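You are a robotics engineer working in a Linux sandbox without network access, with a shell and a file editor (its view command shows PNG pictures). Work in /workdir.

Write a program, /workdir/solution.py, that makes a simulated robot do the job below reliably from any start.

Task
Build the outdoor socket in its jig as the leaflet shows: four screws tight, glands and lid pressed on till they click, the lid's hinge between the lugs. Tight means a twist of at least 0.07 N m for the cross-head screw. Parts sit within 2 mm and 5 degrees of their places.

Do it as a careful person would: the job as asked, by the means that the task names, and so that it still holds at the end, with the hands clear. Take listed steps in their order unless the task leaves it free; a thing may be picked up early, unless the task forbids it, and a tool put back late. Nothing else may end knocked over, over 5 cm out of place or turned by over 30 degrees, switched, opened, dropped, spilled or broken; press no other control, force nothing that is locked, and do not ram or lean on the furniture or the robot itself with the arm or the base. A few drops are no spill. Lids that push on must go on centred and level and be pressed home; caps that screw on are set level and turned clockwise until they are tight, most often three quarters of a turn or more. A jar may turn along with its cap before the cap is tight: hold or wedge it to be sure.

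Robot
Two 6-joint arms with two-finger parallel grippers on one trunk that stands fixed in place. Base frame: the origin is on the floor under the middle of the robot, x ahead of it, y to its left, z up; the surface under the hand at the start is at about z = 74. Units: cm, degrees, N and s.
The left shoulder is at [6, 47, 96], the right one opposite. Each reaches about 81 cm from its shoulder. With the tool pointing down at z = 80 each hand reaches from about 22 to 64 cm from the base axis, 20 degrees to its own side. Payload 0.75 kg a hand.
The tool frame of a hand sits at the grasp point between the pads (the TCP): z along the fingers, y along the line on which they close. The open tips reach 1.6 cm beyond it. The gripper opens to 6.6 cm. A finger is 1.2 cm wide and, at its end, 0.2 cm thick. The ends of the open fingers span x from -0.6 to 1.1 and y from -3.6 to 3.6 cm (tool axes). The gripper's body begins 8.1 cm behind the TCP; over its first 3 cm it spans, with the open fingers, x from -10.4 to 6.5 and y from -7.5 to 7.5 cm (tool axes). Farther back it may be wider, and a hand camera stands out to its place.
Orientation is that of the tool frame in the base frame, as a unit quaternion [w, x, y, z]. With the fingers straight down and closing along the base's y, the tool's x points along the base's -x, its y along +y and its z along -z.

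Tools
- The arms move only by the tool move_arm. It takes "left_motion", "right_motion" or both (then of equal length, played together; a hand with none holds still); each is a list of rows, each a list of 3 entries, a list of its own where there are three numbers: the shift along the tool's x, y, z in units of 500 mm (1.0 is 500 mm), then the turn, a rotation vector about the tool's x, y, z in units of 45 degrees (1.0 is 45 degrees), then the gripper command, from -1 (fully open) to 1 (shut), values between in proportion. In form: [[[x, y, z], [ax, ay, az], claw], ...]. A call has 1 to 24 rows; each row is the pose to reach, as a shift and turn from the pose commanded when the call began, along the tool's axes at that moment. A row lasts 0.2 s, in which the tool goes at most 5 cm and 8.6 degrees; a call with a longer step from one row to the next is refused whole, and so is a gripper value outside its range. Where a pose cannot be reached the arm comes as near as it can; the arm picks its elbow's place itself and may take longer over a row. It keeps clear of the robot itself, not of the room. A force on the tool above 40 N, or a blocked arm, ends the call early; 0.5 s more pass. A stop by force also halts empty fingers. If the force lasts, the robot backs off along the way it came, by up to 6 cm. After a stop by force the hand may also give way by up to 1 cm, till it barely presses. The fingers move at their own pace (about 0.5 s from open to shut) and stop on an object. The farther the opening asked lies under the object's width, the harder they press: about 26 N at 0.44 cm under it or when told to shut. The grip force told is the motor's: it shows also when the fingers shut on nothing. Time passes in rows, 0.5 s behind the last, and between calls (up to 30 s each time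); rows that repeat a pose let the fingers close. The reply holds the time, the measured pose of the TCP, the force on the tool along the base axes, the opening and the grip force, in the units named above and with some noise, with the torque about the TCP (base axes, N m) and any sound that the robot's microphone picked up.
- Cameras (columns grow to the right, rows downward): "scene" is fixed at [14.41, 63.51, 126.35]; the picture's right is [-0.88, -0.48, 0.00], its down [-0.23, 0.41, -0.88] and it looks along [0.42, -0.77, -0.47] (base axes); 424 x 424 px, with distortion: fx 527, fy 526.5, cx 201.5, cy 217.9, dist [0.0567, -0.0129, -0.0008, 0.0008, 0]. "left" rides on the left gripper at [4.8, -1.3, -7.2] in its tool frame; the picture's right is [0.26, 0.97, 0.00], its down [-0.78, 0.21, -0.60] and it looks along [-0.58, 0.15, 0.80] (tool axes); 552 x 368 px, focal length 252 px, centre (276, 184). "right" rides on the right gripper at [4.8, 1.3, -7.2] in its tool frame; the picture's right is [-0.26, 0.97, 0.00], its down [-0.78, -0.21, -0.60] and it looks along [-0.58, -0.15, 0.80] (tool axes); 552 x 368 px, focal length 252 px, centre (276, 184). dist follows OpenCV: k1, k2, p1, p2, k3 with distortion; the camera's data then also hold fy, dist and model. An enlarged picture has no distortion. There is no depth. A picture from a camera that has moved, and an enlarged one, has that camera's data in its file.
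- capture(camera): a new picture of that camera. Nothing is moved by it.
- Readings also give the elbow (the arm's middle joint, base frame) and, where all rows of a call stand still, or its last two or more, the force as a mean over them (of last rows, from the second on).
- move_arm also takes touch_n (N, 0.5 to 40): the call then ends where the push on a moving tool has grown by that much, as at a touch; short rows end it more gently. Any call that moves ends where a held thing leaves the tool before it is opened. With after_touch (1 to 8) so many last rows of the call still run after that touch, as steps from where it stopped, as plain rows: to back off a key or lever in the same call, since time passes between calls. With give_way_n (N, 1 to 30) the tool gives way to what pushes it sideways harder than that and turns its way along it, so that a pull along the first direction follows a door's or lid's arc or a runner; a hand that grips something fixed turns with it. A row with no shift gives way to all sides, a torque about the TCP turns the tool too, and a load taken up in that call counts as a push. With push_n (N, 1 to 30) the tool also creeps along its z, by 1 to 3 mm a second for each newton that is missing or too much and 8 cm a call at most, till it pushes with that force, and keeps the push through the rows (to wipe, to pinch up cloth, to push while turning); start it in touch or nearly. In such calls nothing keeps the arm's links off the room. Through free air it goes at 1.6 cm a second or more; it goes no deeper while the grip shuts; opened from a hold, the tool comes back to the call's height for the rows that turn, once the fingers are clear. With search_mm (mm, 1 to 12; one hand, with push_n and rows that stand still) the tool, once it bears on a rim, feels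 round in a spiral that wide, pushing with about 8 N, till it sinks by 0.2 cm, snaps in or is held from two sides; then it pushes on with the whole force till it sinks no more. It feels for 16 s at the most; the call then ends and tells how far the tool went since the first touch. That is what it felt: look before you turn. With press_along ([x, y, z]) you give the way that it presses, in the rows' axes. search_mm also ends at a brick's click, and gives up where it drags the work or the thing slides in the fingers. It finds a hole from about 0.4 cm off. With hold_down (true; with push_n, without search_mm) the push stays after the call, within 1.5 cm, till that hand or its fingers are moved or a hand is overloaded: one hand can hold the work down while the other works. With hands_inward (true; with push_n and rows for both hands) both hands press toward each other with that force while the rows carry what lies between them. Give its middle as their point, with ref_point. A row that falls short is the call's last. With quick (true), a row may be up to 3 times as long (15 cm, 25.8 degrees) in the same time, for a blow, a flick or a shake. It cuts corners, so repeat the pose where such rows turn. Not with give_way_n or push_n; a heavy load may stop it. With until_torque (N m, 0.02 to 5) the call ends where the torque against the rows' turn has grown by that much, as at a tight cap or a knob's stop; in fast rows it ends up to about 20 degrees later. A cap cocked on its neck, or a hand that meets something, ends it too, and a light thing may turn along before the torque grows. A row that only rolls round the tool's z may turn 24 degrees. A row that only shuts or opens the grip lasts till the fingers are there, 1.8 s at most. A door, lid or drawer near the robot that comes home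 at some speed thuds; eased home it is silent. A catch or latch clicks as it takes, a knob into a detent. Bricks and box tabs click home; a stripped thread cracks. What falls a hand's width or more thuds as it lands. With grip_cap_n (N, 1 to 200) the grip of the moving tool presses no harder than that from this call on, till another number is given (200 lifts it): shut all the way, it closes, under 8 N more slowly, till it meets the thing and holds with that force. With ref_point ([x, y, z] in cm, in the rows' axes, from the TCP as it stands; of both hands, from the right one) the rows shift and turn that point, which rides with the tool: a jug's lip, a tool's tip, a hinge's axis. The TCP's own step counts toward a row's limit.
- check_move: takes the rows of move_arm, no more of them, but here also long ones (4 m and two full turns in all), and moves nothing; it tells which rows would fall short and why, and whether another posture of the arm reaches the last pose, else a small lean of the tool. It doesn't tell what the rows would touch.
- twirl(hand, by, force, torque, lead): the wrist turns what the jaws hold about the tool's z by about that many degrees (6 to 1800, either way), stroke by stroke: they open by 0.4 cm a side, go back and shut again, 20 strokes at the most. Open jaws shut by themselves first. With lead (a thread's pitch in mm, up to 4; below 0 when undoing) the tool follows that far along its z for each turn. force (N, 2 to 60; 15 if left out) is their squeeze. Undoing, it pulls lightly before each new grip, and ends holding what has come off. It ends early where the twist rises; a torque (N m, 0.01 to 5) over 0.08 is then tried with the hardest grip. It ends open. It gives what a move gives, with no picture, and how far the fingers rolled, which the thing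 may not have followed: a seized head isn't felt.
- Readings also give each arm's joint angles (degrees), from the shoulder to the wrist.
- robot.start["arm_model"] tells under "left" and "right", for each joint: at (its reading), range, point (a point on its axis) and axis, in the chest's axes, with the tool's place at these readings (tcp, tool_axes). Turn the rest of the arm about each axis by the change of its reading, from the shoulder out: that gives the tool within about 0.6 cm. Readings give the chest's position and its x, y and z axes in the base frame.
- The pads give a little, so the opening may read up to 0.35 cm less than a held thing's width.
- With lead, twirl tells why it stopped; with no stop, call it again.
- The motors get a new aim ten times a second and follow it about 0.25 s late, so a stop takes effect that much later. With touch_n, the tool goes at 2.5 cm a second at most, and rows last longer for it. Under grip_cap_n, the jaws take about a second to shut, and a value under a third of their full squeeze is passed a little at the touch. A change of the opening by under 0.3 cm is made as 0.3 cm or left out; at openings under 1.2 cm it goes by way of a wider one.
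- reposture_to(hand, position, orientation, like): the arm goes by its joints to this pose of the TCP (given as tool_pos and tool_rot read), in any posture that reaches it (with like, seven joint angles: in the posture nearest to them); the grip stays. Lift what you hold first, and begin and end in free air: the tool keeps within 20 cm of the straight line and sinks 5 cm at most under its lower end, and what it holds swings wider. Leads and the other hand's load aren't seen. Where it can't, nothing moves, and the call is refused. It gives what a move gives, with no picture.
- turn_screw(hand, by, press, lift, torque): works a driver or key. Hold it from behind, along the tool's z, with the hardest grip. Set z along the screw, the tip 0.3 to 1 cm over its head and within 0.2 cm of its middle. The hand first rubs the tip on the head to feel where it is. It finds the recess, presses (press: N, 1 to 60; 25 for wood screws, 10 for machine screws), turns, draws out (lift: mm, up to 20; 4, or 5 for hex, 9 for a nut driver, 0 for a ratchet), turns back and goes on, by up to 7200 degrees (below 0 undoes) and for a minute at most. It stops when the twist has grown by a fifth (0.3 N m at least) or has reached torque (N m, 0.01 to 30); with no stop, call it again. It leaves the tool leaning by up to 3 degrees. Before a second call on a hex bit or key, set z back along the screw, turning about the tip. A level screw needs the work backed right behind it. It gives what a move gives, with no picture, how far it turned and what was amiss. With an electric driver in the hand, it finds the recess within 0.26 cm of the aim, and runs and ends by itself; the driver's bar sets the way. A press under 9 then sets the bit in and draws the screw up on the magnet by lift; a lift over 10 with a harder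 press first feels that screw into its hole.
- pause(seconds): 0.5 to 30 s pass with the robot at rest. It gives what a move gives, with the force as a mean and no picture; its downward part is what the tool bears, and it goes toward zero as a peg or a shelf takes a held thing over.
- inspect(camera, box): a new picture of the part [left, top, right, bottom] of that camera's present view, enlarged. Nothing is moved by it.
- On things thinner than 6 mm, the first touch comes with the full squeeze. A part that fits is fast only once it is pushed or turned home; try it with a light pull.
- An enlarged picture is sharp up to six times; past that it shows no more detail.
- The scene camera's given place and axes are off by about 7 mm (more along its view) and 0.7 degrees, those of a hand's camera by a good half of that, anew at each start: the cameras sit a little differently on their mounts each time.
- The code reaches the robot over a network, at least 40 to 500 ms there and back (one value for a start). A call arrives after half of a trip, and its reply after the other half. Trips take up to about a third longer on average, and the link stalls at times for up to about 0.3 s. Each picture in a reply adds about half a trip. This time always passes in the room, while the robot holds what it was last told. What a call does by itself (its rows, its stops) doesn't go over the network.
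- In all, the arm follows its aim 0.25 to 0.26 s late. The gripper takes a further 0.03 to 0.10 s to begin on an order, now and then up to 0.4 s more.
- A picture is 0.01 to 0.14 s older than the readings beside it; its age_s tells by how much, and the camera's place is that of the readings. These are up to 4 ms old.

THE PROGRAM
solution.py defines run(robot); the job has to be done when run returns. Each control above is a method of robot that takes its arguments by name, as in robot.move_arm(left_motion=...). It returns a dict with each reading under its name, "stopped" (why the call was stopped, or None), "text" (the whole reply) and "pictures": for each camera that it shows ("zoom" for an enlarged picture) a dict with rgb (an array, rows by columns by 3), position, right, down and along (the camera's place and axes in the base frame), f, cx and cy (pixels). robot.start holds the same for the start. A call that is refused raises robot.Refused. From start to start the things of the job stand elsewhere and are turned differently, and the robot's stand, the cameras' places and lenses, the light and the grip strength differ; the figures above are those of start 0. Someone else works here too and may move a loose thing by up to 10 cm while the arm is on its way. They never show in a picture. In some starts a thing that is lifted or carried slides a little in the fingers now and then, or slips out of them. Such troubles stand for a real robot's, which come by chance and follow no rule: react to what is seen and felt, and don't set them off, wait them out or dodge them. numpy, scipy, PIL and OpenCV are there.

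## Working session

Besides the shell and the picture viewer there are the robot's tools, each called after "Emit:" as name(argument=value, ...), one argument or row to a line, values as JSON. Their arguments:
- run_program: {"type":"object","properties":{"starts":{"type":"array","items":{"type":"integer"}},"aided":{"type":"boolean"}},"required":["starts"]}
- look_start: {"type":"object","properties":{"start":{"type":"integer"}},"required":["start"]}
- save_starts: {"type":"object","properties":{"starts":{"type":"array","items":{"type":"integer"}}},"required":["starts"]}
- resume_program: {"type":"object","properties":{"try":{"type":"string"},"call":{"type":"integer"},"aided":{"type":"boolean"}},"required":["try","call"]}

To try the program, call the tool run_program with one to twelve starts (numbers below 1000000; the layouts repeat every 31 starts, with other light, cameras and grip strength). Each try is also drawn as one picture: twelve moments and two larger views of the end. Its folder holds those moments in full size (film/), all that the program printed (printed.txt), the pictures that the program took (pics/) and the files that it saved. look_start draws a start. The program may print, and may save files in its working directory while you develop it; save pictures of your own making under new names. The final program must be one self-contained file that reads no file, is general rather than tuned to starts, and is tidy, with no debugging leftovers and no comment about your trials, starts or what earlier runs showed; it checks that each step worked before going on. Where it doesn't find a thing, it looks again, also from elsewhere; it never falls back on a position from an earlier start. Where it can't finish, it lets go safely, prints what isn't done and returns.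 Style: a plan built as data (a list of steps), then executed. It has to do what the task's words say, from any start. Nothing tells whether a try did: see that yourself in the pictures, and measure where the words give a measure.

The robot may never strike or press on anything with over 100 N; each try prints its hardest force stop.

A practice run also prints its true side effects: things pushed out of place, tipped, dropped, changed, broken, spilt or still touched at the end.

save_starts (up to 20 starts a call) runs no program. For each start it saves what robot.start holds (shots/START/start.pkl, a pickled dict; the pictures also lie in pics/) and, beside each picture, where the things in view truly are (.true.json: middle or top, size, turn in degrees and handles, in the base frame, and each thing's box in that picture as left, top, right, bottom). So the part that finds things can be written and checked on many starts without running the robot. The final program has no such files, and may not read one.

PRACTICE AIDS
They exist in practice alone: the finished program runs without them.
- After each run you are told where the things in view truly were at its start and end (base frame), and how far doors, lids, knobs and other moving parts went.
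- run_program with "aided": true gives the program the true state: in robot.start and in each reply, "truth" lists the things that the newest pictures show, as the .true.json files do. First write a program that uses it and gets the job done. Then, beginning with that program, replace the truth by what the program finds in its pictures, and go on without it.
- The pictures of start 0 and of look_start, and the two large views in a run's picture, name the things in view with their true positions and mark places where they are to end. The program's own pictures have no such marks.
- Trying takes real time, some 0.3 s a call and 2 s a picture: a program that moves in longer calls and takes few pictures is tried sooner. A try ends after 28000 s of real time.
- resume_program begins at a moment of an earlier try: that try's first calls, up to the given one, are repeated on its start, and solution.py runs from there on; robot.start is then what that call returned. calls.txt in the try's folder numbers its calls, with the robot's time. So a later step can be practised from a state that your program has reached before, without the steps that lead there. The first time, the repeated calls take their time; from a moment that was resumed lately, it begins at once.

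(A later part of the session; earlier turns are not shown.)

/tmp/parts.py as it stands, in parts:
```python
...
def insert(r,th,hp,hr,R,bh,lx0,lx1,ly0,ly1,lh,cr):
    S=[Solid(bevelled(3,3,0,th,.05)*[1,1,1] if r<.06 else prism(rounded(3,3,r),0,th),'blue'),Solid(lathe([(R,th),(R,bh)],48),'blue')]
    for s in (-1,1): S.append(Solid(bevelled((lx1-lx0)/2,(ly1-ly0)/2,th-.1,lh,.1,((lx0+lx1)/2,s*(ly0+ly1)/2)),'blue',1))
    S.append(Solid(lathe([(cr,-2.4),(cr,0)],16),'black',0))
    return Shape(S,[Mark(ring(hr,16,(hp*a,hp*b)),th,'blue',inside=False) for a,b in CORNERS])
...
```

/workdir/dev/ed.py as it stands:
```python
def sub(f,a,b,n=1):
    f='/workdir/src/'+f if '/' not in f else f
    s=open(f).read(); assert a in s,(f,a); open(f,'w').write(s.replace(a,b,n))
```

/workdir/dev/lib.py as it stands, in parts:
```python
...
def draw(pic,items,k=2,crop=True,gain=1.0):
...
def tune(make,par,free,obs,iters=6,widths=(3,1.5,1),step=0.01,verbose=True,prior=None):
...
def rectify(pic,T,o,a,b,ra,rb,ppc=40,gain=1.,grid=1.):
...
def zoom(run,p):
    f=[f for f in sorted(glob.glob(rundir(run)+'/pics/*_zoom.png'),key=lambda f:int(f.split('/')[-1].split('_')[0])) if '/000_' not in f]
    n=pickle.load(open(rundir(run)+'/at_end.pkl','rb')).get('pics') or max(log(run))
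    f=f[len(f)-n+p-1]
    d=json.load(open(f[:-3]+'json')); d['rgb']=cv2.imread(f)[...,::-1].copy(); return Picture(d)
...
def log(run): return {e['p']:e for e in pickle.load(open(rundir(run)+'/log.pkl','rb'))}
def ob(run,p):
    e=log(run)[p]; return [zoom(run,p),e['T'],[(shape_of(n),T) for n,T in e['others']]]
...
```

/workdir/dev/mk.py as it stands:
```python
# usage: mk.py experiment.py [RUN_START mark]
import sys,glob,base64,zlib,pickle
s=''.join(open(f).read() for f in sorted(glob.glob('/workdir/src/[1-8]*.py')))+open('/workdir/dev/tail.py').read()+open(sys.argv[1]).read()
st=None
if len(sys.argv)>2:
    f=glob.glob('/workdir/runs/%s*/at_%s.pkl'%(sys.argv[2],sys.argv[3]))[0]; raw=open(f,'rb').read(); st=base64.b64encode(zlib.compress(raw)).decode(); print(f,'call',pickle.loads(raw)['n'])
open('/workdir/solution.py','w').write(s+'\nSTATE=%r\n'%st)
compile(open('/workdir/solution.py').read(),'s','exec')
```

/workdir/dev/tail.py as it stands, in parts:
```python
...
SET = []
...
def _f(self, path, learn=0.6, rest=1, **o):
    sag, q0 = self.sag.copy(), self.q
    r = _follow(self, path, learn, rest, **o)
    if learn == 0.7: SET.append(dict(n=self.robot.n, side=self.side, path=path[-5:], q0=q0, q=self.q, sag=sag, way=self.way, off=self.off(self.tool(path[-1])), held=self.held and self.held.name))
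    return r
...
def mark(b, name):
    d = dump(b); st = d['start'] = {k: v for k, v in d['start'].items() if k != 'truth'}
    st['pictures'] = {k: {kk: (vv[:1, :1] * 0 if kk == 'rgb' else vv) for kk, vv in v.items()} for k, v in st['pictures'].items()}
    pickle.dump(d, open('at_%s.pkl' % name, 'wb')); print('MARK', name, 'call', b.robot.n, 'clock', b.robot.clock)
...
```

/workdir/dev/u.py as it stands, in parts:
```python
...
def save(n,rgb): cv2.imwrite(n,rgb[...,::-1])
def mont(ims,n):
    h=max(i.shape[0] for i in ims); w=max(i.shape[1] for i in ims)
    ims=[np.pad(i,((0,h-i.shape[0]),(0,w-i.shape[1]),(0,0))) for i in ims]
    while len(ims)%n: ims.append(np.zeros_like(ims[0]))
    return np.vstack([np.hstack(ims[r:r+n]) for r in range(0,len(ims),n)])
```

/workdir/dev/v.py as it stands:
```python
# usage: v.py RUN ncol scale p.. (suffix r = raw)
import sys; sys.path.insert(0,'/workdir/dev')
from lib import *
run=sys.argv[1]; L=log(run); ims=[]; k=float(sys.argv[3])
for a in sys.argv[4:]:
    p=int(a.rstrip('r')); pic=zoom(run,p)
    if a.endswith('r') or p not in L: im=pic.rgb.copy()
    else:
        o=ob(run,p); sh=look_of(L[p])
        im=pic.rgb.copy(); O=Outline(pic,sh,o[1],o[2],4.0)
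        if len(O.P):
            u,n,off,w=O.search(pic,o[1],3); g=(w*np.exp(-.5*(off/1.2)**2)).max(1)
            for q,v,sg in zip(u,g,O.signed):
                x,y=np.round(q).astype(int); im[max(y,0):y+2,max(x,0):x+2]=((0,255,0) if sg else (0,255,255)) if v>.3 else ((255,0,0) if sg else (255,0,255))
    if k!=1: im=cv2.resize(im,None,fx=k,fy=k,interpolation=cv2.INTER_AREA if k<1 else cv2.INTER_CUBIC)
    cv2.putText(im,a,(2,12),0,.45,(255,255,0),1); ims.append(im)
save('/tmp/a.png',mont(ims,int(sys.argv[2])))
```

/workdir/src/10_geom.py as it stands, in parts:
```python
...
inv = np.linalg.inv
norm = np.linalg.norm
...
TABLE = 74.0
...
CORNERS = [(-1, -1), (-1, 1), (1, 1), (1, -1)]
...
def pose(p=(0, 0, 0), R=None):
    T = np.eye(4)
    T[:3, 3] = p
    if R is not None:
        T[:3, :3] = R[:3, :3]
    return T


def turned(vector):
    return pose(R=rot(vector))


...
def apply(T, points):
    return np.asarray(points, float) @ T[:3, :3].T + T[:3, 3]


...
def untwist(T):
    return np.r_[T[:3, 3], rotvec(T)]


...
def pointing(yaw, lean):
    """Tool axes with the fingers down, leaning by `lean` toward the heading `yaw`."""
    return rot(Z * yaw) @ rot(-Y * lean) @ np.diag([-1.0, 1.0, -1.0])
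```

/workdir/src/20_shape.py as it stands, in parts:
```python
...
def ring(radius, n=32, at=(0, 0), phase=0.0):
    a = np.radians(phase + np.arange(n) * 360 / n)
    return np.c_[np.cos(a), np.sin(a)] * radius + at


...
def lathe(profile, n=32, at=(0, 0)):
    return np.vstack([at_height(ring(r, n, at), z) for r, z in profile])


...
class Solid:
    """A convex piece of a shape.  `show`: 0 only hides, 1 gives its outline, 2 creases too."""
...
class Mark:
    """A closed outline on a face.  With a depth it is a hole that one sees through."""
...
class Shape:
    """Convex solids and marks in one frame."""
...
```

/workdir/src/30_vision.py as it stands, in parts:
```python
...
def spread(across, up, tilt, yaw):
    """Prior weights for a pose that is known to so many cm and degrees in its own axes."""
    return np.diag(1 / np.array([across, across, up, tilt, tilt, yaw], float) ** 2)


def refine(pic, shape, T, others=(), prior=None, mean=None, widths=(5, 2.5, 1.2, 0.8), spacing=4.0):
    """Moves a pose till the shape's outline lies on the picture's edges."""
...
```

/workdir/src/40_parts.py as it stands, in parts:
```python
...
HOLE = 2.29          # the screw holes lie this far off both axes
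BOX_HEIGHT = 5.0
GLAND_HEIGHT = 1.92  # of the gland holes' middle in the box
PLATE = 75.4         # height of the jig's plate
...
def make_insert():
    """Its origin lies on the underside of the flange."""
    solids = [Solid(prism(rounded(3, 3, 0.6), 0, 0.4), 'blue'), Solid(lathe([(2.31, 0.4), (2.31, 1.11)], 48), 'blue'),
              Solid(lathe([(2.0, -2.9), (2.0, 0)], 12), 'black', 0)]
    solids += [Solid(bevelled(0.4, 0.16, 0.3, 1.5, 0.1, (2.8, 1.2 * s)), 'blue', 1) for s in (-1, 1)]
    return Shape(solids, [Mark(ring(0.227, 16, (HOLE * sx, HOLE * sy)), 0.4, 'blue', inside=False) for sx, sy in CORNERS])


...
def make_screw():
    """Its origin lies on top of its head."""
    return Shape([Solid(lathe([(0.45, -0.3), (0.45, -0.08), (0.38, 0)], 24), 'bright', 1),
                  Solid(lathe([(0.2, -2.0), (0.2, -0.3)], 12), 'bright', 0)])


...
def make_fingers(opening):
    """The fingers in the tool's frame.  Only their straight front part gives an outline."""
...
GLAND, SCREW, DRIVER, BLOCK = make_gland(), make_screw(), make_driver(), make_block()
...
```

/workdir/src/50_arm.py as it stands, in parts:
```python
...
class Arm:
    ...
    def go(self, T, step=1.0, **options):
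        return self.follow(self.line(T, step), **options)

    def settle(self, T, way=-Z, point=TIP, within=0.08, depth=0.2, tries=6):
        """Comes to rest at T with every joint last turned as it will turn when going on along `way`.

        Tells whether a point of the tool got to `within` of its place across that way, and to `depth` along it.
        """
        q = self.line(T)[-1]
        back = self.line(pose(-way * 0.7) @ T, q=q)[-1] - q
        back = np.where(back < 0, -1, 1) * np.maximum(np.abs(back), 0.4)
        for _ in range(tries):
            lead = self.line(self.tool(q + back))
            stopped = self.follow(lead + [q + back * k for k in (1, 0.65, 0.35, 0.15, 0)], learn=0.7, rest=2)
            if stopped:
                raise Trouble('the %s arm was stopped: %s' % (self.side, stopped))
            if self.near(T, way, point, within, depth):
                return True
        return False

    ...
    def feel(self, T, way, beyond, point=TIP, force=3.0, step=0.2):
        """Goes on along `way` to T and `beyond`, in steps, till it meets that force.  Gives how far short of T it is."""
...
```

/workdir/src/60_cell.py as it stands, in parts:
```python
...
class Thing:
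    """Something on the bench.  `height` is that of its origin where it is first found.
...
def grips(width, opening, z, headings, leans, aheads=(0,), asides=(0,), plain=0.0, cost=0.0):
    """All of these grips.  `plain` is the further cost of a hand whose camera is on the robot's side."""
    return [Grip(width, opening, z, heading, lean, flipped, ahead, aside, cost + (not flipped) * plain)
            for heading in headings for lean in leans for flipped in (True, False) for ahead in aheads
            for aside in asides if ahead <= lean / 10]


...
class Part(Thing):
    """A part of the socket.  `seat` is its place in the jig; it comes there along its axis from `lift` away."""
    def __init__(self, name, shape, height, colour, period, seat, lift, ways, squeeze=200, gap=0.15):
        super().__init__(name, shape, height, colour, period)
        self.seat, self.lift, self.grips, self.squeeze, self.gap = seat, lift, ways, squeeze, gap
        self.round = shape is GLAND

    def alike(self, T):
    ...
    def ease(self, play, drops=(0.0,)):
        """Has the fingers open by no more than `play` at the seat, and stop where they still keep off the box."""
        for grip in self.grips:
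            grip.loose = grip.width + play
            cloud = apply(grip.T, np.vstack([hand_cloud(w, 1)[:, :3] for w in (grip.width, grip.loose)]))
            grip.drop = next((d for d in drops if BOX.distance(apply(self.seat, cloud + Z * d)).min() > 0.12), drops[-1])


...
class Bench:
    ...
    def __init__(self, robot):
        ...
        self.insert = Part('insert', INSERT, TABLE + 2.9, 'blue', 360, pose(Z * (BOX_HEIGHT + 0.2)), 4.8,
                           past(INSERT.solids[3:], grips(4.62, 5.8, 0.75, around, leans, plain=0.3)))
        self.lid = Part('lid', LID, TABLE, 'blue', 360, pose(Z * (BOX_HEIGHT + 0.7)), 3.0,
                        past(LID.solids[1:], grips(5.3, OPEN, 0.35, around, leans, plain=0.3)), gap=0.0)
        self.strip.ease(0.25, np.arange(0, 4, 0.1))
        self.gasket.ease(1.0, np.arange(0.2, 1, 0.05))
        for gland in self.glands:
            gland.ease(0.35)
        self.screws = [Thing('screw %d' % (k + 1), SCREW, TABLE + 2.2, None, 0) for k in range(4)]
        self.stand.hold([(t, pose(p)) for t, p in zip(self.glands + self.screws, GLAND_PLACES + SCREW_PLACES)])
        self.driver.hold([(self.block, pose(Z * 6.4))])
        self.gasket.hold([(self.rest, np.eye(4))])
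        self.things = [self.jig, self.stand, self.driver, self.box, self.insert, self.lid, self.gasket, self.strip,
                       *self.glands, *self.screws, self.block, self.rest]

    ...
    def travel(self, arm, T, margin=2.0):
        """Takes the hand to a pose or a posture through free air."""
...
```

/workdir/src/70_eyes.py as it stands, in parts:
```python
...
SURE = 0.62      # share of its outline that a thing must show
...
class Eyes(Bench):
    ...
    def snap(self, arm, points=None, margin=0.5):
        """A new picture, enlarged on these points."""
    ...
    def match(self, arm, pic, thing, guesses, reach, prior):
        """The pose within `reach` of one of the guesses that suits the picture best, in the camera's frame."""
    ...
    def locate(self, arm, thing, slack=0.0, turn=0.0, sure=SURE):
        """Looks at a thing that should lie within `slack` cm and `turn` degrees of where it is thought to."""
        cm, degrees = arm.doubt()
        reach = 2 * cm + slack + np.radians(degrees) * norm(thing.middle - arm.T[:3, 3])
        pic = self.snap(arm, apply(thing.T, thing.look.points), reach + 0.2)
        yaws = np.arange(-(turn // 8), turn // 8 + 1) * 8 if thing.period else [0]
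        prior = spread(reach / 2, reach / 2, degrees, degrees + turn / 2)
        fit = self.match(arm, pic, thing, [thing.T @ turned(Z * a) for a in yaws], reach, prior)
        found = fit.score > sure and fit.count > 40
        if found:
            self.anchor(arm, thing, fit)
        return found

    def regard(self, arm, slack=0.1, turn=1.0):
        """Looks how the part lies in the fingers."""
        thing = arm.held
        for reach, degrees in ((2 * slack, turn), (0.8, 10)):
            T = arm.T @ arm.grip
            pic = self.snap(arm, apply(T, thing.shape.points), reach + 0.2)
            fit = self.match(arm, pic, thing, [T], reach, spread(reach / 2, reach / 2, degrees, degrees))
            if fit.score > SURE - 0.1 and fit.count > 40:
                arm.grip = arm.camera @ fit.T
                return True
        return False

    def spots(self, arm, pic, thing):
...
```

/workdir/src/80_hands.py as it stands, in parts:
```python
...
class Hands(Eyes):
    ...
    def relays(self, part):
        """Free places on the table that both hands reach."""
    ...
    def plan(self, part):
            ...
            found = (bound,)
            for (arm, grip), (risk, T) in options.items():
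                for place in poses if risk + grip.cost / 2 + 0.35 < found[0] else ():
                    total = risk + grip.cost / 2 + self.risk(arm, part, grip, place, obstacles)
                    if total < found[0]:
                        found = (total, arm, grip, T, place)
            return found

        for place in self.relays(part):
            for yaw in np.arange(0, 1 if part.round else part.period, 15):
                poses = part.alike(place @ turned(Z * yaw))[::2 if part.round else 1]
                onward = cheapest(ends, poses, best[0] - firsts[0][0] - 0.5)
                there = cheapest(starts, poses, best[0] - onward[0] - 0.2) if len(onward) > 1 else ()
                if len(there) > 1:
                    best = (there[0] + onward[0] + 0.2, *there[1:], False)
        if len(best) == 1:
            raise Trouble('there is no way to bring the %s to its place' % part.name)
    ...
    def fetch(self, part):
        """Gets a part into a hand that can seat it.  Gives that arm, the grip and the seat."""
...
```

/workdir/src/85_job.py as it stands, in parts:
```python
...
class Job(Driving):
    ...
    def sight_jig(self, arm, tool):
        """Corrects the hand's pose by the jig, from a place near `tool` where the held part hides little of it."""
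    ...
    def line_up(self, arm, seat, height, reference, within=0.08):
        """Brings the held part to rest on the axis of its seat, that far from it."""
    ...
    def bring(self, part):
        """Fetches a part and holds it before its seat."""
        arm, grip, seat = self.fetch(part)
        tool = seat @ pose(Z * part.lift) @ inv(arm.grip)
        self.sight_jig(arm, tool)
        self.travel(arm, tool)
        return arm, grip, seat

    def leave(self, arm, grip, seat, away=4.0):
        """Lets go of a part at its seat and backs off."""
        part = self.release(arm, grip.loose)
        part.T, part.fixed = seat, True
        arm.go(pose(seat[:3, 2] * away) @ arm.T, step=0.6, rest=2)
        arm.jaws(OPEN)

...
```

```bash
cd /workdir; export OMP_NUM_THREADS=1 OPENBLAS_NUM_THREADS=1; python3 - <<'E'
import sys; sys.path.insert(0,'dev')
from ed import sub
sub('src/60_cell.py',"self.round = shape is GLAND\n","self.round = shape in (GLAND, SCREW)\n")
sub('src/60_cell.py',"""        self.screws = [Thing('screw %d' % (k + 1), SCREW, TABLE + 2.2, None, 0) for k in range(4)]
""","""        head = grips(0.9, 2.0, -0.4, (0,), leans[1:-1])
        self.screws = [Part('screw %d' % (k + 1), SCREW, TABLE + 2.2, None, 0, pose((HOLE * sx, HOLE * sy, FLANGE + 1.4)),
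                            2.0, head, 12, gap=0.1) for k, (sx, sy) in enumerate([(1, 1), (1, -1), (-1, 1), (-1, -1)])]
        for screw in self.screws:
            screw.ease(0.5)
""")
sub('src/40_parts.py',"GLAND_HEIGHT = 1.92","FLANGE = 5.6         # height of the insert's flange over the plate\nGLAND_HEIGHT = 1.92")
sub('src/80_hands.py',"        for place in self.relays(part):","        for place in self.relays(part) if part.colour else ():")
sub('src/70_eyes.py',"""        prior = spread(reach / 2, reach / 2, degrees, degrees + turn / 2)
        fit = self.match(arm, pic, thing, [thing.T @ turned(Z * a) for a in yaws], reach, prior)
        found = fit.score > sure and fit.count > 40
        if found:
""","""        prior = spread(reach / 2, reach / 2 if thing.period else 0.02, degrees, degrees + turn / 2)
        fit = self.match(arm, pic, thing, [thing.T @ turned(Z * a) for a in yaws], reach, prior)
        found = fit.score > sure and fit.count > 40
        if found and not thing.period:
            thing.T = pose((arm.T @ arm.camera @ fit.T)[:3, 3], thing.T)
        elif found:
""")
sub('src/50_arm.py',"""        for _ in range(tries):
            lead""","""        for attempt in range(tries):
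            lead""")
sub('src/50_arm.py',"learn=0.7, rest=2)","learn=max(0.8 / (1 + attempt / 2), 0.3), rest=2)")
sub('dev/tail.py',"if learn == 0.7: SET","if learn != 0.6: SET")
E
cat >> dev/tail.py <<'E'
def near_truth(b, name, p):
    c=[t for t in b.robot.truth or [] if name in t['name']]
    if c:
        t=min(c,key=lambda x:norm(np.subtract(x['centre'][:2],p[:2]))); print('  TRUTH', t['name'], t.get('pivot',t['centre']), 'yaw', t.get('yaw',t.get('now')), 'tilt', t.get('tilt'), t.get('foot_top_z','')); return t
E
cat > dev/e13.py <<'E'
def experiment(b):
    s=b.screws[0]
    for g in s.grips: g.cost+=3*g.flipped
    arm,grip,seat=b.fetch(s); near_truth(b,'head screw',s.T[:3,3]); mark(b,'held')
    tool=seat@pose(Z*s.lift)@inv(arm.grip)
    b.travel(b.left,pose((47,5,86),pointing(-50,36)))
    b.locate(b.left,b.jig,sure=0.45)
    b.sight_jig(arm,tool); b.travel(arm,tool)
    def pics():
        P=apply(arm.T@arm.grip,s.shape.points)
        b.snap(arm,P,0.8); b.snap(b.left,P,0.8); near_truth(b,'head screw',seat[:3,3])
    T,point=b.line_up(arm,seat,0.9,b.jig,0.04); pics(); mark(b,'lined')
    arm.feel(seat@inv(arm.grip),-Z,0.6,point,force=3); pics()
    b.leave(arm,grip,seat); b.snap(arm,apply(seat,s.shape.points),0.8); b.snap(b.left,apply(seat,s.shape.points),0.8); near_truth(b,'head screw',seat[:3,3])
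E
python3 dev/mk.py dev/e13.py 031 insert
```

```text
/workdir/runs/031_start18/at_insert.pkl call 391
```

Emit:
resume_program(
  try="031_start18",
  call=391,
  aided=true,
)

```text
start 18: the program ran to its end; ended at 749 s after 58 calls; force stops 0; side effects: none; picture: runs/039_start18/film.png
truly, at the start (base frame, cm): large socket box middle [41.2, 9.0, 76.5], turned 131.0 degrees; terminal strip middle [38.4, -3.5, 74.7], turned 76.0 degrees; large gasket middle [44.5, 32.6, 75.4], turned -95.0 degrees; large socket insert middle [36.5, -11.1, 76.2], turned 169.0 degrees; large cable gland middle [45.9, -25.0, 75.5], turned 96.0 degrees; large cable gland middle [46.6, -32.2, 75.5], turned 96.0 degrees; cross-head screw middle [41.6, -23.6, 75.2], turned 96.0 degrees; cross-head screw middle [41.9, -27.2, 75.2], turned 96.0 degrees; large socket lid middle [46.6, 22.0, 74.6], turned 105.0 degrees; electric cross screwdriver middle [60.5, -20.8, 89.9], turned -88.0 degrees; way bar (green end pushed in: it drives in; red: o middle [60.0, -20.8, 84.8], slid to 0.5 (shut -0.5, open 0.5); screw stand middle [44.3, -28.9, 74.6], turned -84.0 degrees; cross screwdriver middle [60.8, -29.1, 84.1], turned -88.0 degrees; electric cross screwdriver shaft middle [60.5, -20.8, 79.5], turned to -0.0 degrees (shut 0.0, open 360.0); tool block middle [60.7, -25.0, 77.5], turned -88.0 degrees; gasket rest middle [44.5, 32.6, 74.6], turned -95.0 degrees
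truly, at the end (base frame, cm): large socket box middle [50.4, -4.9, 77.9], turned 90.0 degrees; large socket insert middle [50.5, -5.0, 79.9], turned -90.0 degrees; large cable gland middle [50.4, -1.7, 77.3], turned -180.0 degrees; cross-head screw middle [52.4, -2.6, 81.5], turned -166.0 degrees; large socket lid middle [46.6, 22.0, 74.6], turned 105.0 degrees; way bar (green end pushed in: it drives in; red: o middle [60.2, -20.8, 84.9], slid to 0.5 (shut -0.5, open 0.5); electric cross screwdriver middle [60.8, -21.0, 89.9], turned -93.0 degrees; electric cross screwdriver shaft middle [60.6, -20.8, 79.5], turned to 0.1 degrees (shut 0.0, open 360.0); tool block middle [60.7, -25.0, 77.5], turned -88.0 degrees; cross screwdriver middle [60.8, -29.1, 84.1], turned -88.0 degrees; outdoor socket leaflet middle [78.7, 6.7, 87.3], turned -91.0 degrees; screw stand middle [44.3, -28.7, 74.6], turned -84.0 degrees; spring clip middle [45.4, 43.4, 77.7], turned -90.0 degrees; gasket rest middle [44.5, 32.6, 74.6], turned -95.0 degrees; spring clip middle [45.4, 47.8, 77.7], turned -90.0 degrees; pillar thumb nut middle [45.4, 52.2, 76.7], turned 90.0 degrees
truly, parts that move: way bar (green end pushed in: it drives in; red: o slides from -5 (shut) to 5 (open) mm: 5 at the start, 5 to 5 on the way, 5 at the end; electric cross screwdriver shaft turns from 0 (shut) to 360 (open) degrees: -0 at the start, -0 to 0.1 on the way, 0.1 at the end
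ght', 22, array([ 0. , -0. , -0.4]), 'n', array([52.91, -2.37]), 82, array([ 0.05,  0.37, -0.93]), True)
[392] jaws (2.0, 2.04)
  [396 p1] r sees stand 0.91 n316 reach 3.5 d [-0.42  0.66 -0.12] [0.3 0.5 2.7]
  [397 p2] r sees screw 1 0.74 n80 reach 1.1 d [-0.07  0.02  0.02] [-0.  -0.1 -1.7]
  [399 p3] r sees screw 1 0.79 n112 reach 0.4 d [-0.04  0.    0.  ] [-0. -0. -0.]
  [401 p4] r sees screw 1 0.77 n113 reach 0.4 d [-0.02  0.03  0.01] [-0.1 -0.1  0. ]
[403] settle (array([0.09, 0.01, 0.04]), array([-0.06,  0.01, -0.38]))
[405] jaws (0, 0.82)
  [407 p5] r sees screw 1 0.60 n87 reach 0.3 d [-0.18  0.07 -0.02] [ 2.5 -3.1  0.1]
[407] pick (True, 0.82, array([-0.26,  0.09, -0.06,  2.1 , -3.43,  0.48]))
  TRUTH cross-head screw [41.5, -23.2, 78.4] yaw 97.0 tilt 4 [77.3, 79.4]
MARK held call 407 clock 680.4
  [410 p6] l sees jig 0.61 n847 reach 2.7 d [-0.23  0.01  0.13] [-0.8  1.2  0.7]
  [416 p7] r sees jig 0.83 n935 reach 2.6 d [-0.07 -0.42 -0.35] [-1.1  0.3 -0.7]
  [419 p8] r sees screw 1 0.49 n78 reach 0.2 d [-0.08  0.18  0.05] [-0.8  0.2 -0. ]
  [420 p9] r sees screw 1 0.64 n43 reach 0.8 d [ 0.06  0.38 -0.22] [-29.2 -17.2  -1.1]
  [421 p10] r sees jig 0.84 n573 reach 0.7 d [ 0.06 -0.06  0.04] [-0.2 -0.1  0.1]
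  line up [ 0.59 -0.35  1.42] [-29.2 -17.3  -0.8]
[427] settle (array([0.06, 0.04, 0.11]), array([0.28, 0.05, 0.14]))
  [428 p11] r sees screw 1 0.84 n67 reach 0.2 d [-0.01  0.04  0.02] [-0.4  0.3 -0. ]
  [429 p12] r sees jig 0.88 n415 reach 1.6 d [-0.51 -0.07 -0.34] [-0.5  1.3  0.9]
  line up [0.45 0.05 0.55] [ 0.4 -1.  -0.8]
[433] settle (array([ 0.02, -0.01, -0.1 ]), array([ 0.16,  0.08, -0.25]))
  [434 p13] r sees screw 1 0.86 n67 reach 0.2 d [ 0.    0.01 -0.  ] [-0.1  0.2 -0. ]
  [435 p14] r sees jig 0.76 n552 reach 0.2 d [-0.01  0.02 -0.02] [-0.   0.1  0.1]
  line up [ 0.02 -0.02 -0.07] [ 0.1  0.2 -0.4]
  TRUTH cross-head screw [52.6, -2.6, 82.3] yaw 176.0 tilt 29 [81.1, 83.5]
MARK lined call 437 clock 732.3
   feel left 0.63 short 0.47 [-0.05 -0.05  0.47] [-1.4 -0.6 -0. ]
   feel left 0.43 short 0.78 [0.21 0.12 0.78] [-3.8 -2.3 -0.1]
   feel left 0.23 short 0.45 [0.04 0.09 0.45] [-1.4 -0.3  1.3]
   feel left 0.03 short 0.45 [0.04 0.12 0.45] [-4.  -2.9  3. ]
   feel left -0.17 short 0.43 [0.05 0.19 0.43] [-4.4 -3.3  3.9]
  TRUTH cross-head screw [52.6, -2.3, 81.9] yaw 177.0 tilt 31 [80.8, 83.1]
[445] jaws (1.4, 1.42)
[447] jaws (6.6, 6.55)
  TRUTH cross-head screw [52.4, -2.6, 81.5] yaw -166.0 tilt 67 [80.7, 82.3]
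MARK end call 449 clock 748.2
```

```bash
cd /workdir; export OMP_NUM_THREADS=1 OPENBLAS_NUM_THREADS=1; python3 dev/v.py 039 3 1 3 4r 5 5r 8r 9 13 15r 16r
```

```text
(no output)
```

View /tmp/a.png

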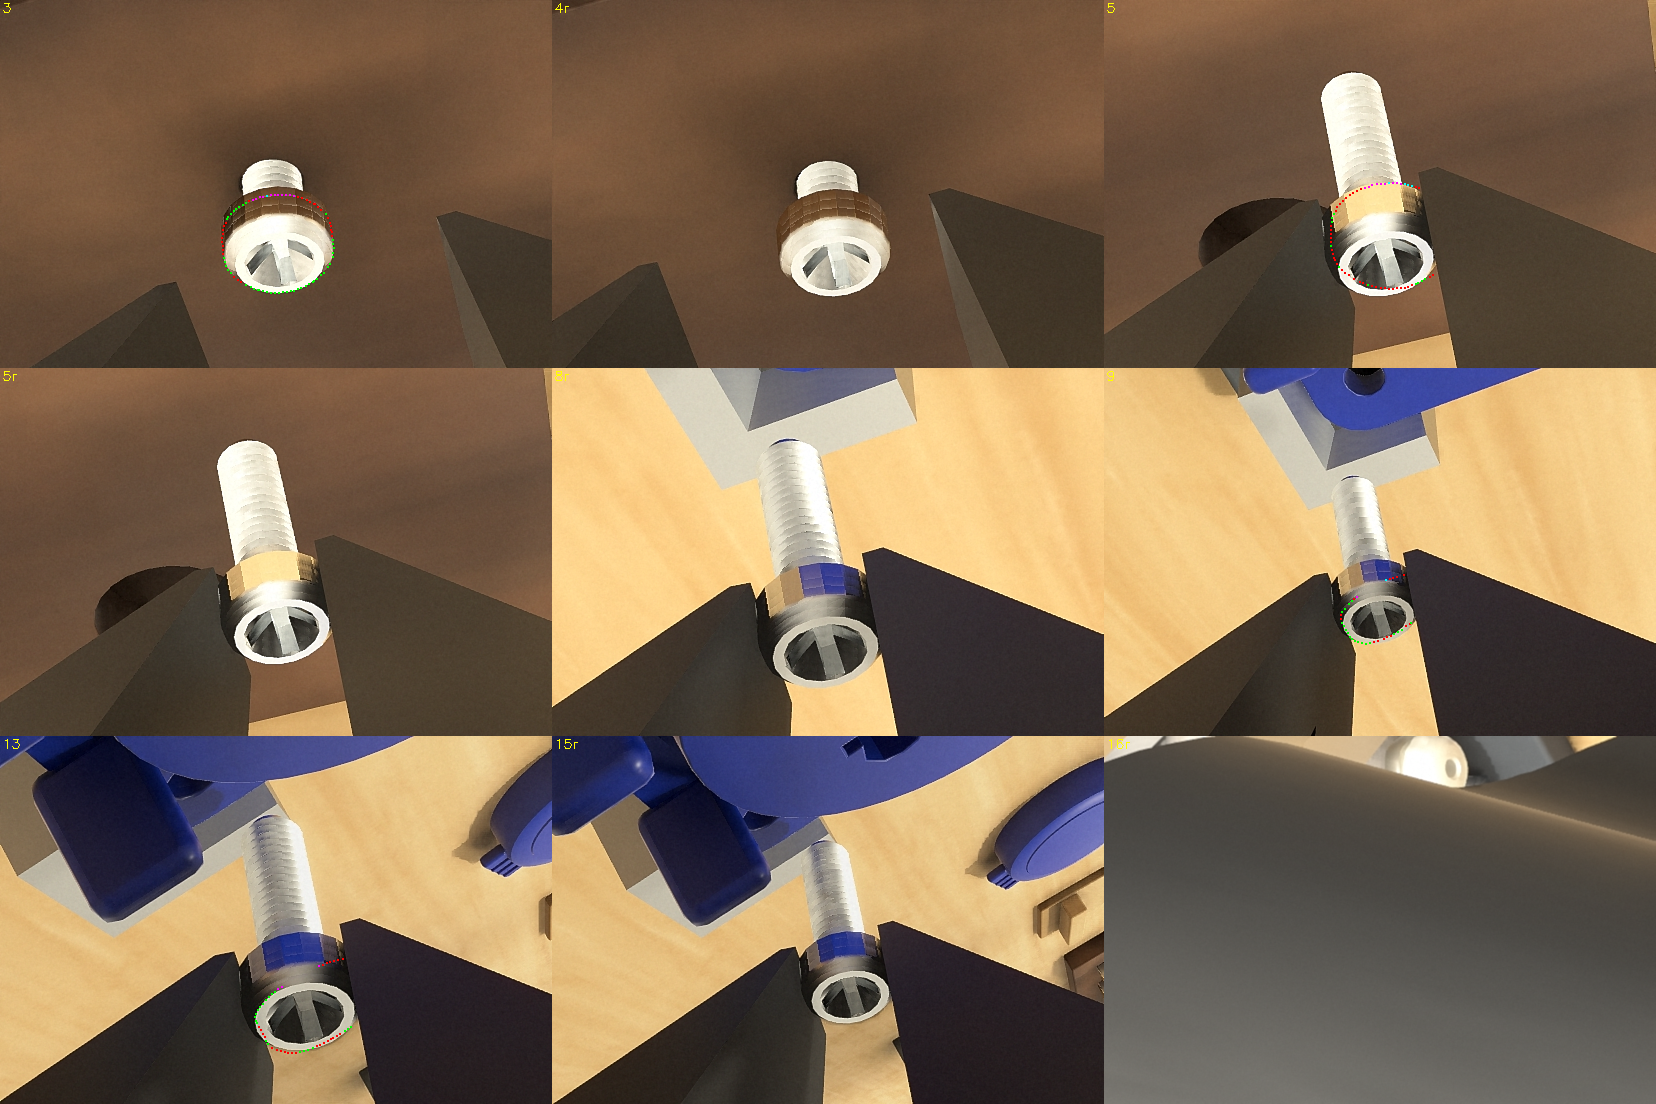

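```bash
cd /workdir; export OMP_NUM_THREADS=1 OPENBLAS_NUM_THREADS=1; cat > /tmp/s.py <<'E'
import sys; sys.path.insert(0,'/workdir/dev')
from lib import *
def make(r1,r0,h1,h2,rs,L,c):
    return Shape([Solid(lathe([(0.45,-h2),(0.45,-h1),(r1,0)],32),'plain',0),
                  Solid(lathe([(rs-c,-L),(rs,-L+c),(rs,-h2)],24),'bright',1)],
                 [Mark(ring(r1,32),0,'bright'),Mark(ring(r0,32),0,'bright',inside=False)])
par=dict(r1=0.355,r0=0.28,h1=0.12,h2=0.36,rs=0.25,L=2.0,c=0.05)
L=log('039'); O=[]
sh=make(**par)
for p in (2,3,4):
    o=ob('039',p); o[1]=refine(o[0],sh,o[1],o[2],prior=spread(.3,.3,1,1),widths=(10,6,3,1.5)).T; O.append(o)
T5=L[5]['T']
for p in (5,8,9,11,13,15):
    pic=zoom('039',p); oth=[(make_fingers(0.82),inv(L[5]['camera']))]
    T5=refine(pic,sh,T5,oth,prior=spread(.3,.3,5,5),widths=(14,10,6,3,1.5)).T; O.append([pic,T5,oth])
par=tune(make,par,['r0','rs','L'],O,prior=spread(1,1,20,1))
sh=make(**par)
for o,p in zip(O,(2,3,4,5,8,9,11,13,15)):
    e=L[p] if p in L else L[13]
    print(p,untwist(e['cam']@o[1]), (e['cam']@o[1])[:3,2], 'in tool',(e['camera']@o[1])[:3,3],(e['camera']@o[1])[:3,2])
save('/tmp/a.png',mont([draw(o[0],[(sh,o[1])]+o[2],2) for o in O],5))
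E
python3 /tmp/s.py
```

```text
{'r1': 0.355, 'r0': 0.277, 'h1': 0.12, 'h2': 0.36, 'rs': 0.246, 'L': 1.92, 'c': 0.05} 
 sd [0.001 0.001 0.008] 
 scores [0.6  0.66 0.67 0.92 0.71 0.59 0.87 0.84 0.84]
2 [ 41.46  -22.95   76.406  -0.092  -0.92    5.588] [-0.016  0.001  1.   ] in tool [1.052 0.415 4.348] [-0.375  0.008 -0.927]
3 [ 41.439 -22.934  76.343   0.036  -0.377   7.283] [-0.007 -0.001  1.   ] in tool [ 0.564 -0.313  2.159] [-0.375  0.011 -0.927]
4 [ 41.425 -22.918  76.348   0.099  -0.257   7.346] [-0.004 -0.002  1.   ] in tool [0.153 0.134 2.307] [-0.366 -0.003 -0.93 ]
5 [ 41.488 -22.621  79.525  -3.869  -2.285   7.098] [-0.044  0.065  0.997] in tool [0.481 0.051 1.071] [-0.347  0.086 -0.934]
8 [52.967 -2.164 84.694 -7.489 -3.433 83.701] [-0.12   0.052  0.991] in tool [0.466 0.04  1.127] [-0.35   0.082 -0.933]
9 [ 52.843  -2.459  84.982 -10.427  -1.448  75.976] [-0.122  0.118  0.985] in tool [0.666 0.111 0.753] [-0.41   0.093 -0.908]
11 [53.01  -2.839 83.465 30.112 -8.1   73.311] [ 0.185 -0.449  0.874] in tool [0.489 0.047 1.093] [-0.348  0.074 -0.935]
13 [52.964 -2.999 83.252 29.784 -8.159 73.919] [ 0.184 -0.444  0.877] in tool [0.521 0.058 1.035] [-0.359  0.071 -0.931]
15 [52.97  -2.944 83.235 30.101 -8.441 73.565] [ 0.182 -0.451  0.874] in tool [0.494 0.049 1.086] [-0.352  0.072 -0.933]
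```

View /tmp/a.png

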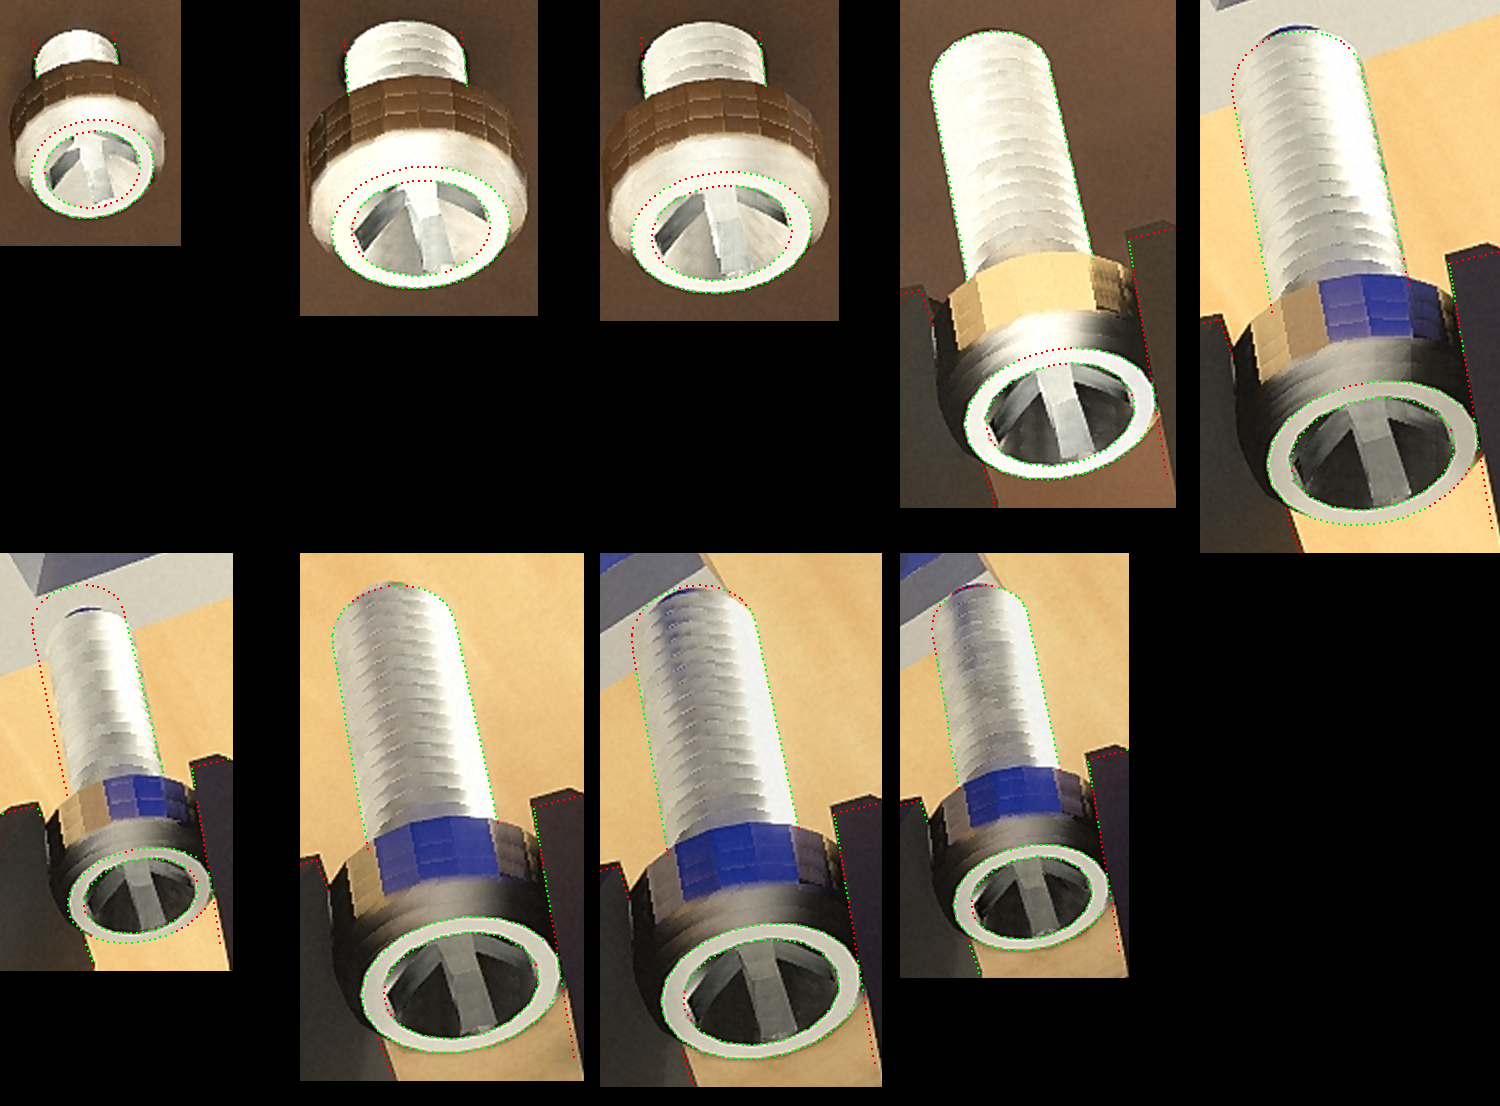

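```bash
cd /workdir; export OMP_NUM_THREADS=1 OPENBLAS_NUM_THREADS=1; python3 - <<'E'
import sys; sys.path.insert(0,'dev')
from ed import sub
sub('src/40_parts.py','''    """Its origin lies on top of its head."""
    return Shape([Solid(lathe([(0.45, -0.3), (0.45, -0.08), (0.38, 0)], 24), 'bright', 1),
                  Solid(lathe([(0.2, -2.0), (0.2, -0.3)], 12), 'bright', 0)])
''','''    """Its origin lies on top of its head, whose side is a mirror and gives no outline."""
    return Shape([Solid(lathe([(0.46, -0.37), (0.46, -0.12), (0.366, 0)], 24), 'plain', 0),
                  Solid(lathe([(0.2, -1.98), (0.253, -1.93), (0.253, -0.37)], 24), 'bright', 1)],
                 [Mark(ring(0.366), 0, 'bright'), Mark(ring(0.285), 0, 'bright', inside=False)])
''')
sub('src/70_eyes.py','''        thing = arm.held
        for reach, degrees in ((2 * slack, turn), (0.8, 10)):
            T = arm.T @ arm.grip
            pic = self.snap(arm, apply(T, thing.shape.points), reach + 0.2)
            fit = self.match(arm, pic, thing, [T], reach, spread(reach / 2, reach / 2, degrees, degrees))
            if fit.score > SURE - 0.1 and fit.count > 40:
                arm.grip = arm.camera @ fit.T
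                return True
        return False
''','''        thing, T = arm.held, arm.T @ arm.grip
        pic = self.snap(arm, apply(T, thing.shape.points), 0.7)
        fit = self.match(arm, pic, thing, [T], 2 * slack, spread(slack, slack, turn, turn))
        if fit.score < SURE:
            moved = self.match(arm, pic, thing, [T], 0.8, spread(0.4, 0.4, 8, 8))
            if moved.evidence > fit.evidence + 0.08 * fit.count:
                fit = moved
        found = fit.score > SURE - 0.1 and fit.count > 40
        if found:
            arm.grip = arm.camera @ fit.T
        return found
''')
E
cat > /tmp/s.py <<'E'
import sys; sys.path.insert(0,'/workdir/dev')
from lib import *
L=log('039'); ims=[]
for p in (7,10,14):
    pic,T,oth=ob('039',p); e=L[p]
    Ti=T@dict(e['holds'])['insert']
    for sx,sy in CORNERS:
        ims.append(rectify(pic,Ti,(HOLE*sx,HOLE*sy,0.4),X,Y,(-.6,.6),(-.6,.6),250,1.5,0.25))
save('/tmp/a.png',mont(ims,4))
E
python3 /tmp/s.py
```

```text
(no output)
```

View /tmp/a.png

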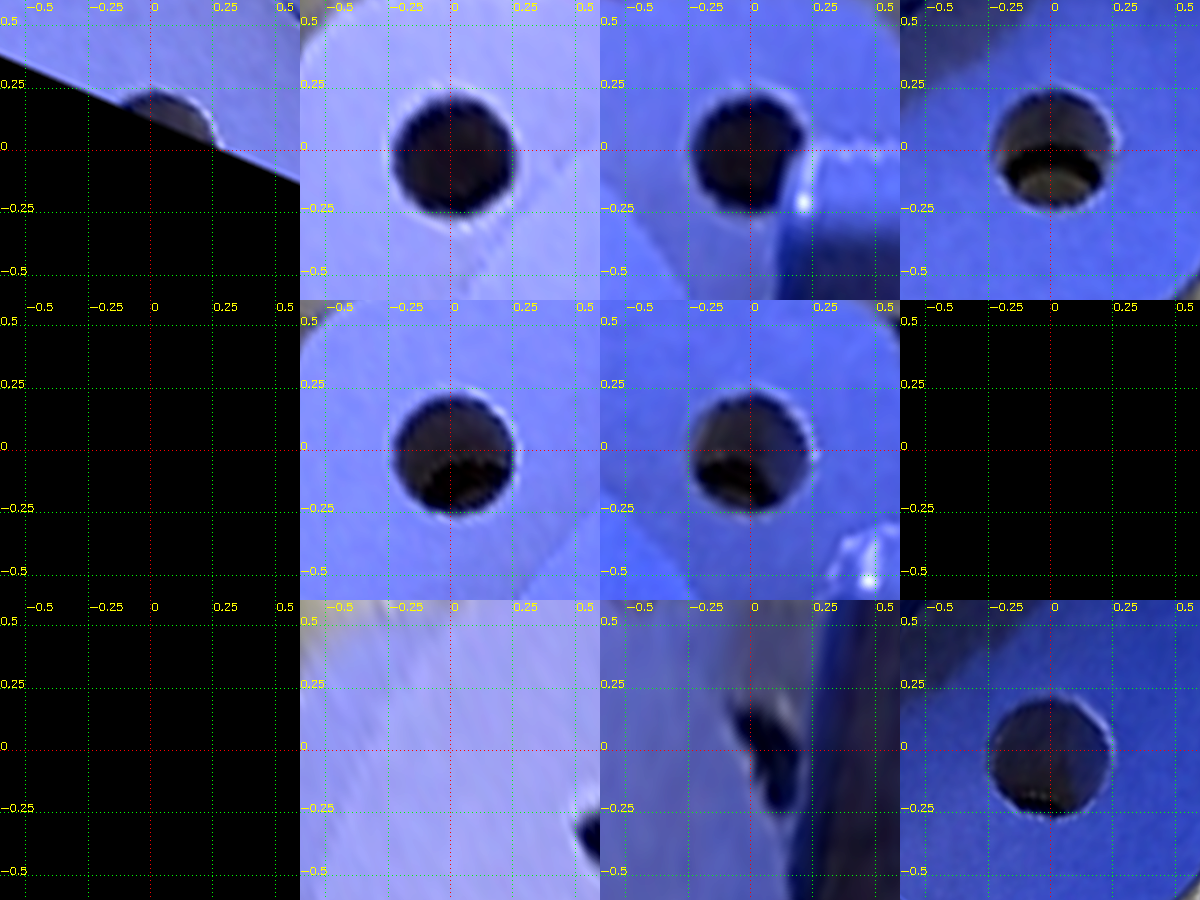

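```bash
cd /workdir; export OMP_NUM_THREADS=1 OPENBLAS_NUM_THREADS=1; sed -i "s/Mark(ring(0.227, 16/Mark(ring(0.24, 16/" src/40_parts.py; cat > dev/e13.py <<'E'
def experiment(b):
  for s in b.screws:
    for g in s.grips: g.cost+=0.75*g.flipped
  for s in b.screws:
    arm,grip,seat=b.bring(s); near_truth(b,'head screw',seat[:3,3])
    def pics():
        b.regard(arm); near_truth(b,'head screw',seat[:3,3])
    for k in range(5):
        T,point=b.line_up(arm,seat,0.85,b.jig,0.04); near_truth(b,'head screw',seat[:3,3]); mark(b,'lined'+s.name[-1])
        short=arm.feel(seat@inv(arm.grip),-Z,0.6,point,force=2.5,step=0.25); pics()
        if short<0.3: break
        arm.go(pose(Z*0.3)@T)
    b.leave(arm,grip,seat); b.snap(arm,apply(seat,s.shape.points),0.8); near_truth(b,'head screw',seat[:3,3]); mark(b,'screw'+s.name[-1])
E
python3 dev/mk.py dev/e13.py 031 insert
```

```text
/workdir/runs/031_start18/at_insert.pkl call 391
```

Emit:
resume_program(
  try="031_start18",
  call=391,
  aided=true,
)

```text
start 18: the program crashed; ended at 665 s after 6 calls; force stops 0; side effects: none; picture: runs/040_start18/film.png
truly, at the start (base frame, cm): large socket box middle [41.2, 9.0, 76.5], turned 131.0 degrees; terminal strip middle [38.4, -3.5, 74.7], turned 76.0 degrees; large gasket middle [44.5, 32.6, 75.4], turned -95.0 degrees; large socket insert middle [36.5, -11.1, 76.2], turned 169.0 degrees; large cable gland middle [45.9, -25.0, 75.5], turned 96.0 degrees; large cable gland middle [46.6, -32.2, 75.5], turned 96.0 degrees; cross-head screw middle [41.6, -23.6, 75.2], turned 96.0 degrees; cross-head screw middle [41.9, -27.2, 75.2], turned 96.0 degrees; large socket lid middle [46.6, 22.0, 74.6], turned 105.0 degrees; electric cross screwdriver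 middle [60.5, -20.8, 89.9], turned -88.0 degrees; way bar (green end pushed in: it drives in; red: o middle [60.0, -20.8, 84.8], slid to 0.5 (shut -0.5, open 0.5); screw stand middle [44.3, -28.9, 74.6], turned -84.0 degrees; cross screwdriver middle [60.8, -29.1, 84.1], turned -88.0 degrees; electric cross screwdriver shaft middle [60.5, -20.8, 79.5], turned to -0.0 degrees (shut 0.0, open 360.0); tool block middle [60.7, -25.0, 77.5], turned -88.0 degrees; gasket rest middle [44.5, 32.6, 74.6], turned -95.0 degrees
truly, at the end (base frame, cm): large socket box middle [50.5, -5.0, 77.9], turned 90.0 degrees; large socket insert middle [50.5, -5.0, 79.9], turned -90.0 degrees; large cable gland middle [50.5, -1.7, 77.3], turned 180.0 degrees; large cable gland middle [50.5, -8.2, 77.3], turned 0.0 degrees; cross-head screw middle [41.5, -23.4, 75.2], turned 96.0 degrees; cross-head screw middle [41.9, -27.0, 75.2], turned 96.0 degrees; cross-head screw middle [42.3, -30.6, 75.2], turned 96.0 degrees; cross-head screw middle [42.7, -34.2, 75.2], turned 96.0 degrees; large socket lid middle [46.6, 22.0, 74.6], turned 105.0 degrees; screw stand middle [44.3, -28.7, 74.6], turned -84.0 degrees; way bar (green end pushed in: it drives in; red: o middle [60.0, -20.8, 84.8], slid to 0.5 (shut -0.5, open 0.5); tool block middle [60.7, -25.0, 77.5], turned -88.0 degrees; cross screwdriver middle [60.8, -29.1, 84.1], turned -88.0 degrees; electric cross screwdriver middle [60.5, -20.8, 89.9], turned -88.0 degrees; spring clip middle [45.4, 43.4, 77.7], turned -90.0 degrees; gasket rest middle [44.5, 32.6, 74.6], turned -95.0 degrees
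truly, parts that move: way bar (green end pushed in: it drives in; red: o slides from -5 (shut) to 5 (open) mm: 5 at the start, 5 to 5 on the way, 5 at the end; electric cross screwdriver shaft turns from 0 (shut) to 360 (open) degrees: -0 at the start, -0 to -0 on the way, -0 at the end
[391] plan ('screw 1', 'right', 22, array([ 0. , -0. , -0.4]), 'n', array([52.91, -2.37]), 82, array([ 0.05,  0.37, -0.93]), True)
[392] jaws (2.0, 2.04)
  [396 p1] r sees stand 0.87 n367 reach 3.5 d [-0.45  0.66 -0.11] [0.5 1.  2.7]
  [397 p2] r sees screw 1 0.62 n107 reach 1.1 d [-0.01  0.02 -0.04] [-0.  -0.  -0.1]
[397] pick (False, 2.04, None)
MARK end call 397 clock 664.3
Traceback (most recent call last):
  File "solution.py", line 1739, in run
    try: experiment(b)
         ~~~~~~~~~~^^^
  File "solution.py", line 1756, in experiment
    arm,grip,seat=b.bring(s); near_truth(b,'head screw',seat[:3,3])
                  ~~~~~~~^^^
  File "solution.py", line 1590, in bring
    arm, grip, seat = self.fetch(part)
                      ~~~~~~~~~~^^^^^^
  File "solution.py", line 1481, in fetch
    arm, grip, goal, last = self.plan(part)
                            ~~~~~~~~~^^^^^^
  File "solution.py", line 1699, in g
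    r = f(self, *a, **k); print('[%d] %s' % (self.robot.n, name), show(self, r, *a, **k)); return r
  File "solution.py", line 1371, in plan
    firsts = self.choices(part, part.alike(part.T))
                                ~~~~~~~~~~^^^^^^^^
  File "solution.py", line 908, in alike
    return [T @ turned(Z * a) for a in np.arange(0, 360, 7.5 if self.round else self.period)]
            ~~^~~~~~~~~~~~~~~
ValueError: matmul: Input operand 0 does not have enough dimensions (has 0, gufunc core with signature (n?,k),(k,m?)->(n?,m?) requires 1)
```

```bash
cd /workdir; cat runs/040*/printed.txt | head -150
```

```text
[391] plan ('screw 1', 'right', 22, array([ 0. , -0. , -0.4]), 'n', array([52.91, -2.37]), 82, array([ 0.05,  0.37, -0.93]), True)
[392] jaws (2.0, 2.04)
  [396 p1] r sees stand 0.87 n367 reach 3.5 d [-0.45  0.66 -0.11] [0.5 1.  2.7]
  [397 p2] r sees screw 1 0.62 n107 reach 1.1 d [-0.01  0.02 -0.04] [-0.  -0.  -0.1]
[397] pick (False, 2.04, None)
MARK end call 397 clock 664.3
Traceback (most recent call last):
  File "solution.py", line 1739, in run
    try: experiment(b)
         ~~~~~~~~~~^^^
  File "solution.py", line 1756, in experiment
    arm,grip,seat=b.bring(s); near_truth(b,'head screw',seat[:3,3])
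                  ~~~~~~~^^^
  File "solution.py", line 1590, in bring
    arm, grip, seat = self.fetch(part)
                      ~~~~~~~~~~^^^^^^
  File "solution.py", line 1481, in fetch
    arm, grip, goal, last = self.plan(part)
                            ~~~~~~~~~^^^^^^
  File "solution.py", line 1699, in g
    r = f(self, *a, **k); print('[%d] %s' % (self.robot.n, name), show(self, r, *a, **k)); return r
  File "solution.py", line 1371, in plan
    firsts = self.choices(part, part.alike(part.T))
                                ~~~~~~~~~~^^^^^^^^
  File "solution.py", line 908, in alike
    return [T @ turned(Z * a) for a in np.arange(0, 360, 7.5 if self.round else self.period)]
            ~~^~~~~~~~~~~~~~~
ValueError: matmul: Input operand 0 does not have enough dimensions (has 0, gufunc core with signature (n?,k),(k,m?)->(n?,m?) requires 1)
```

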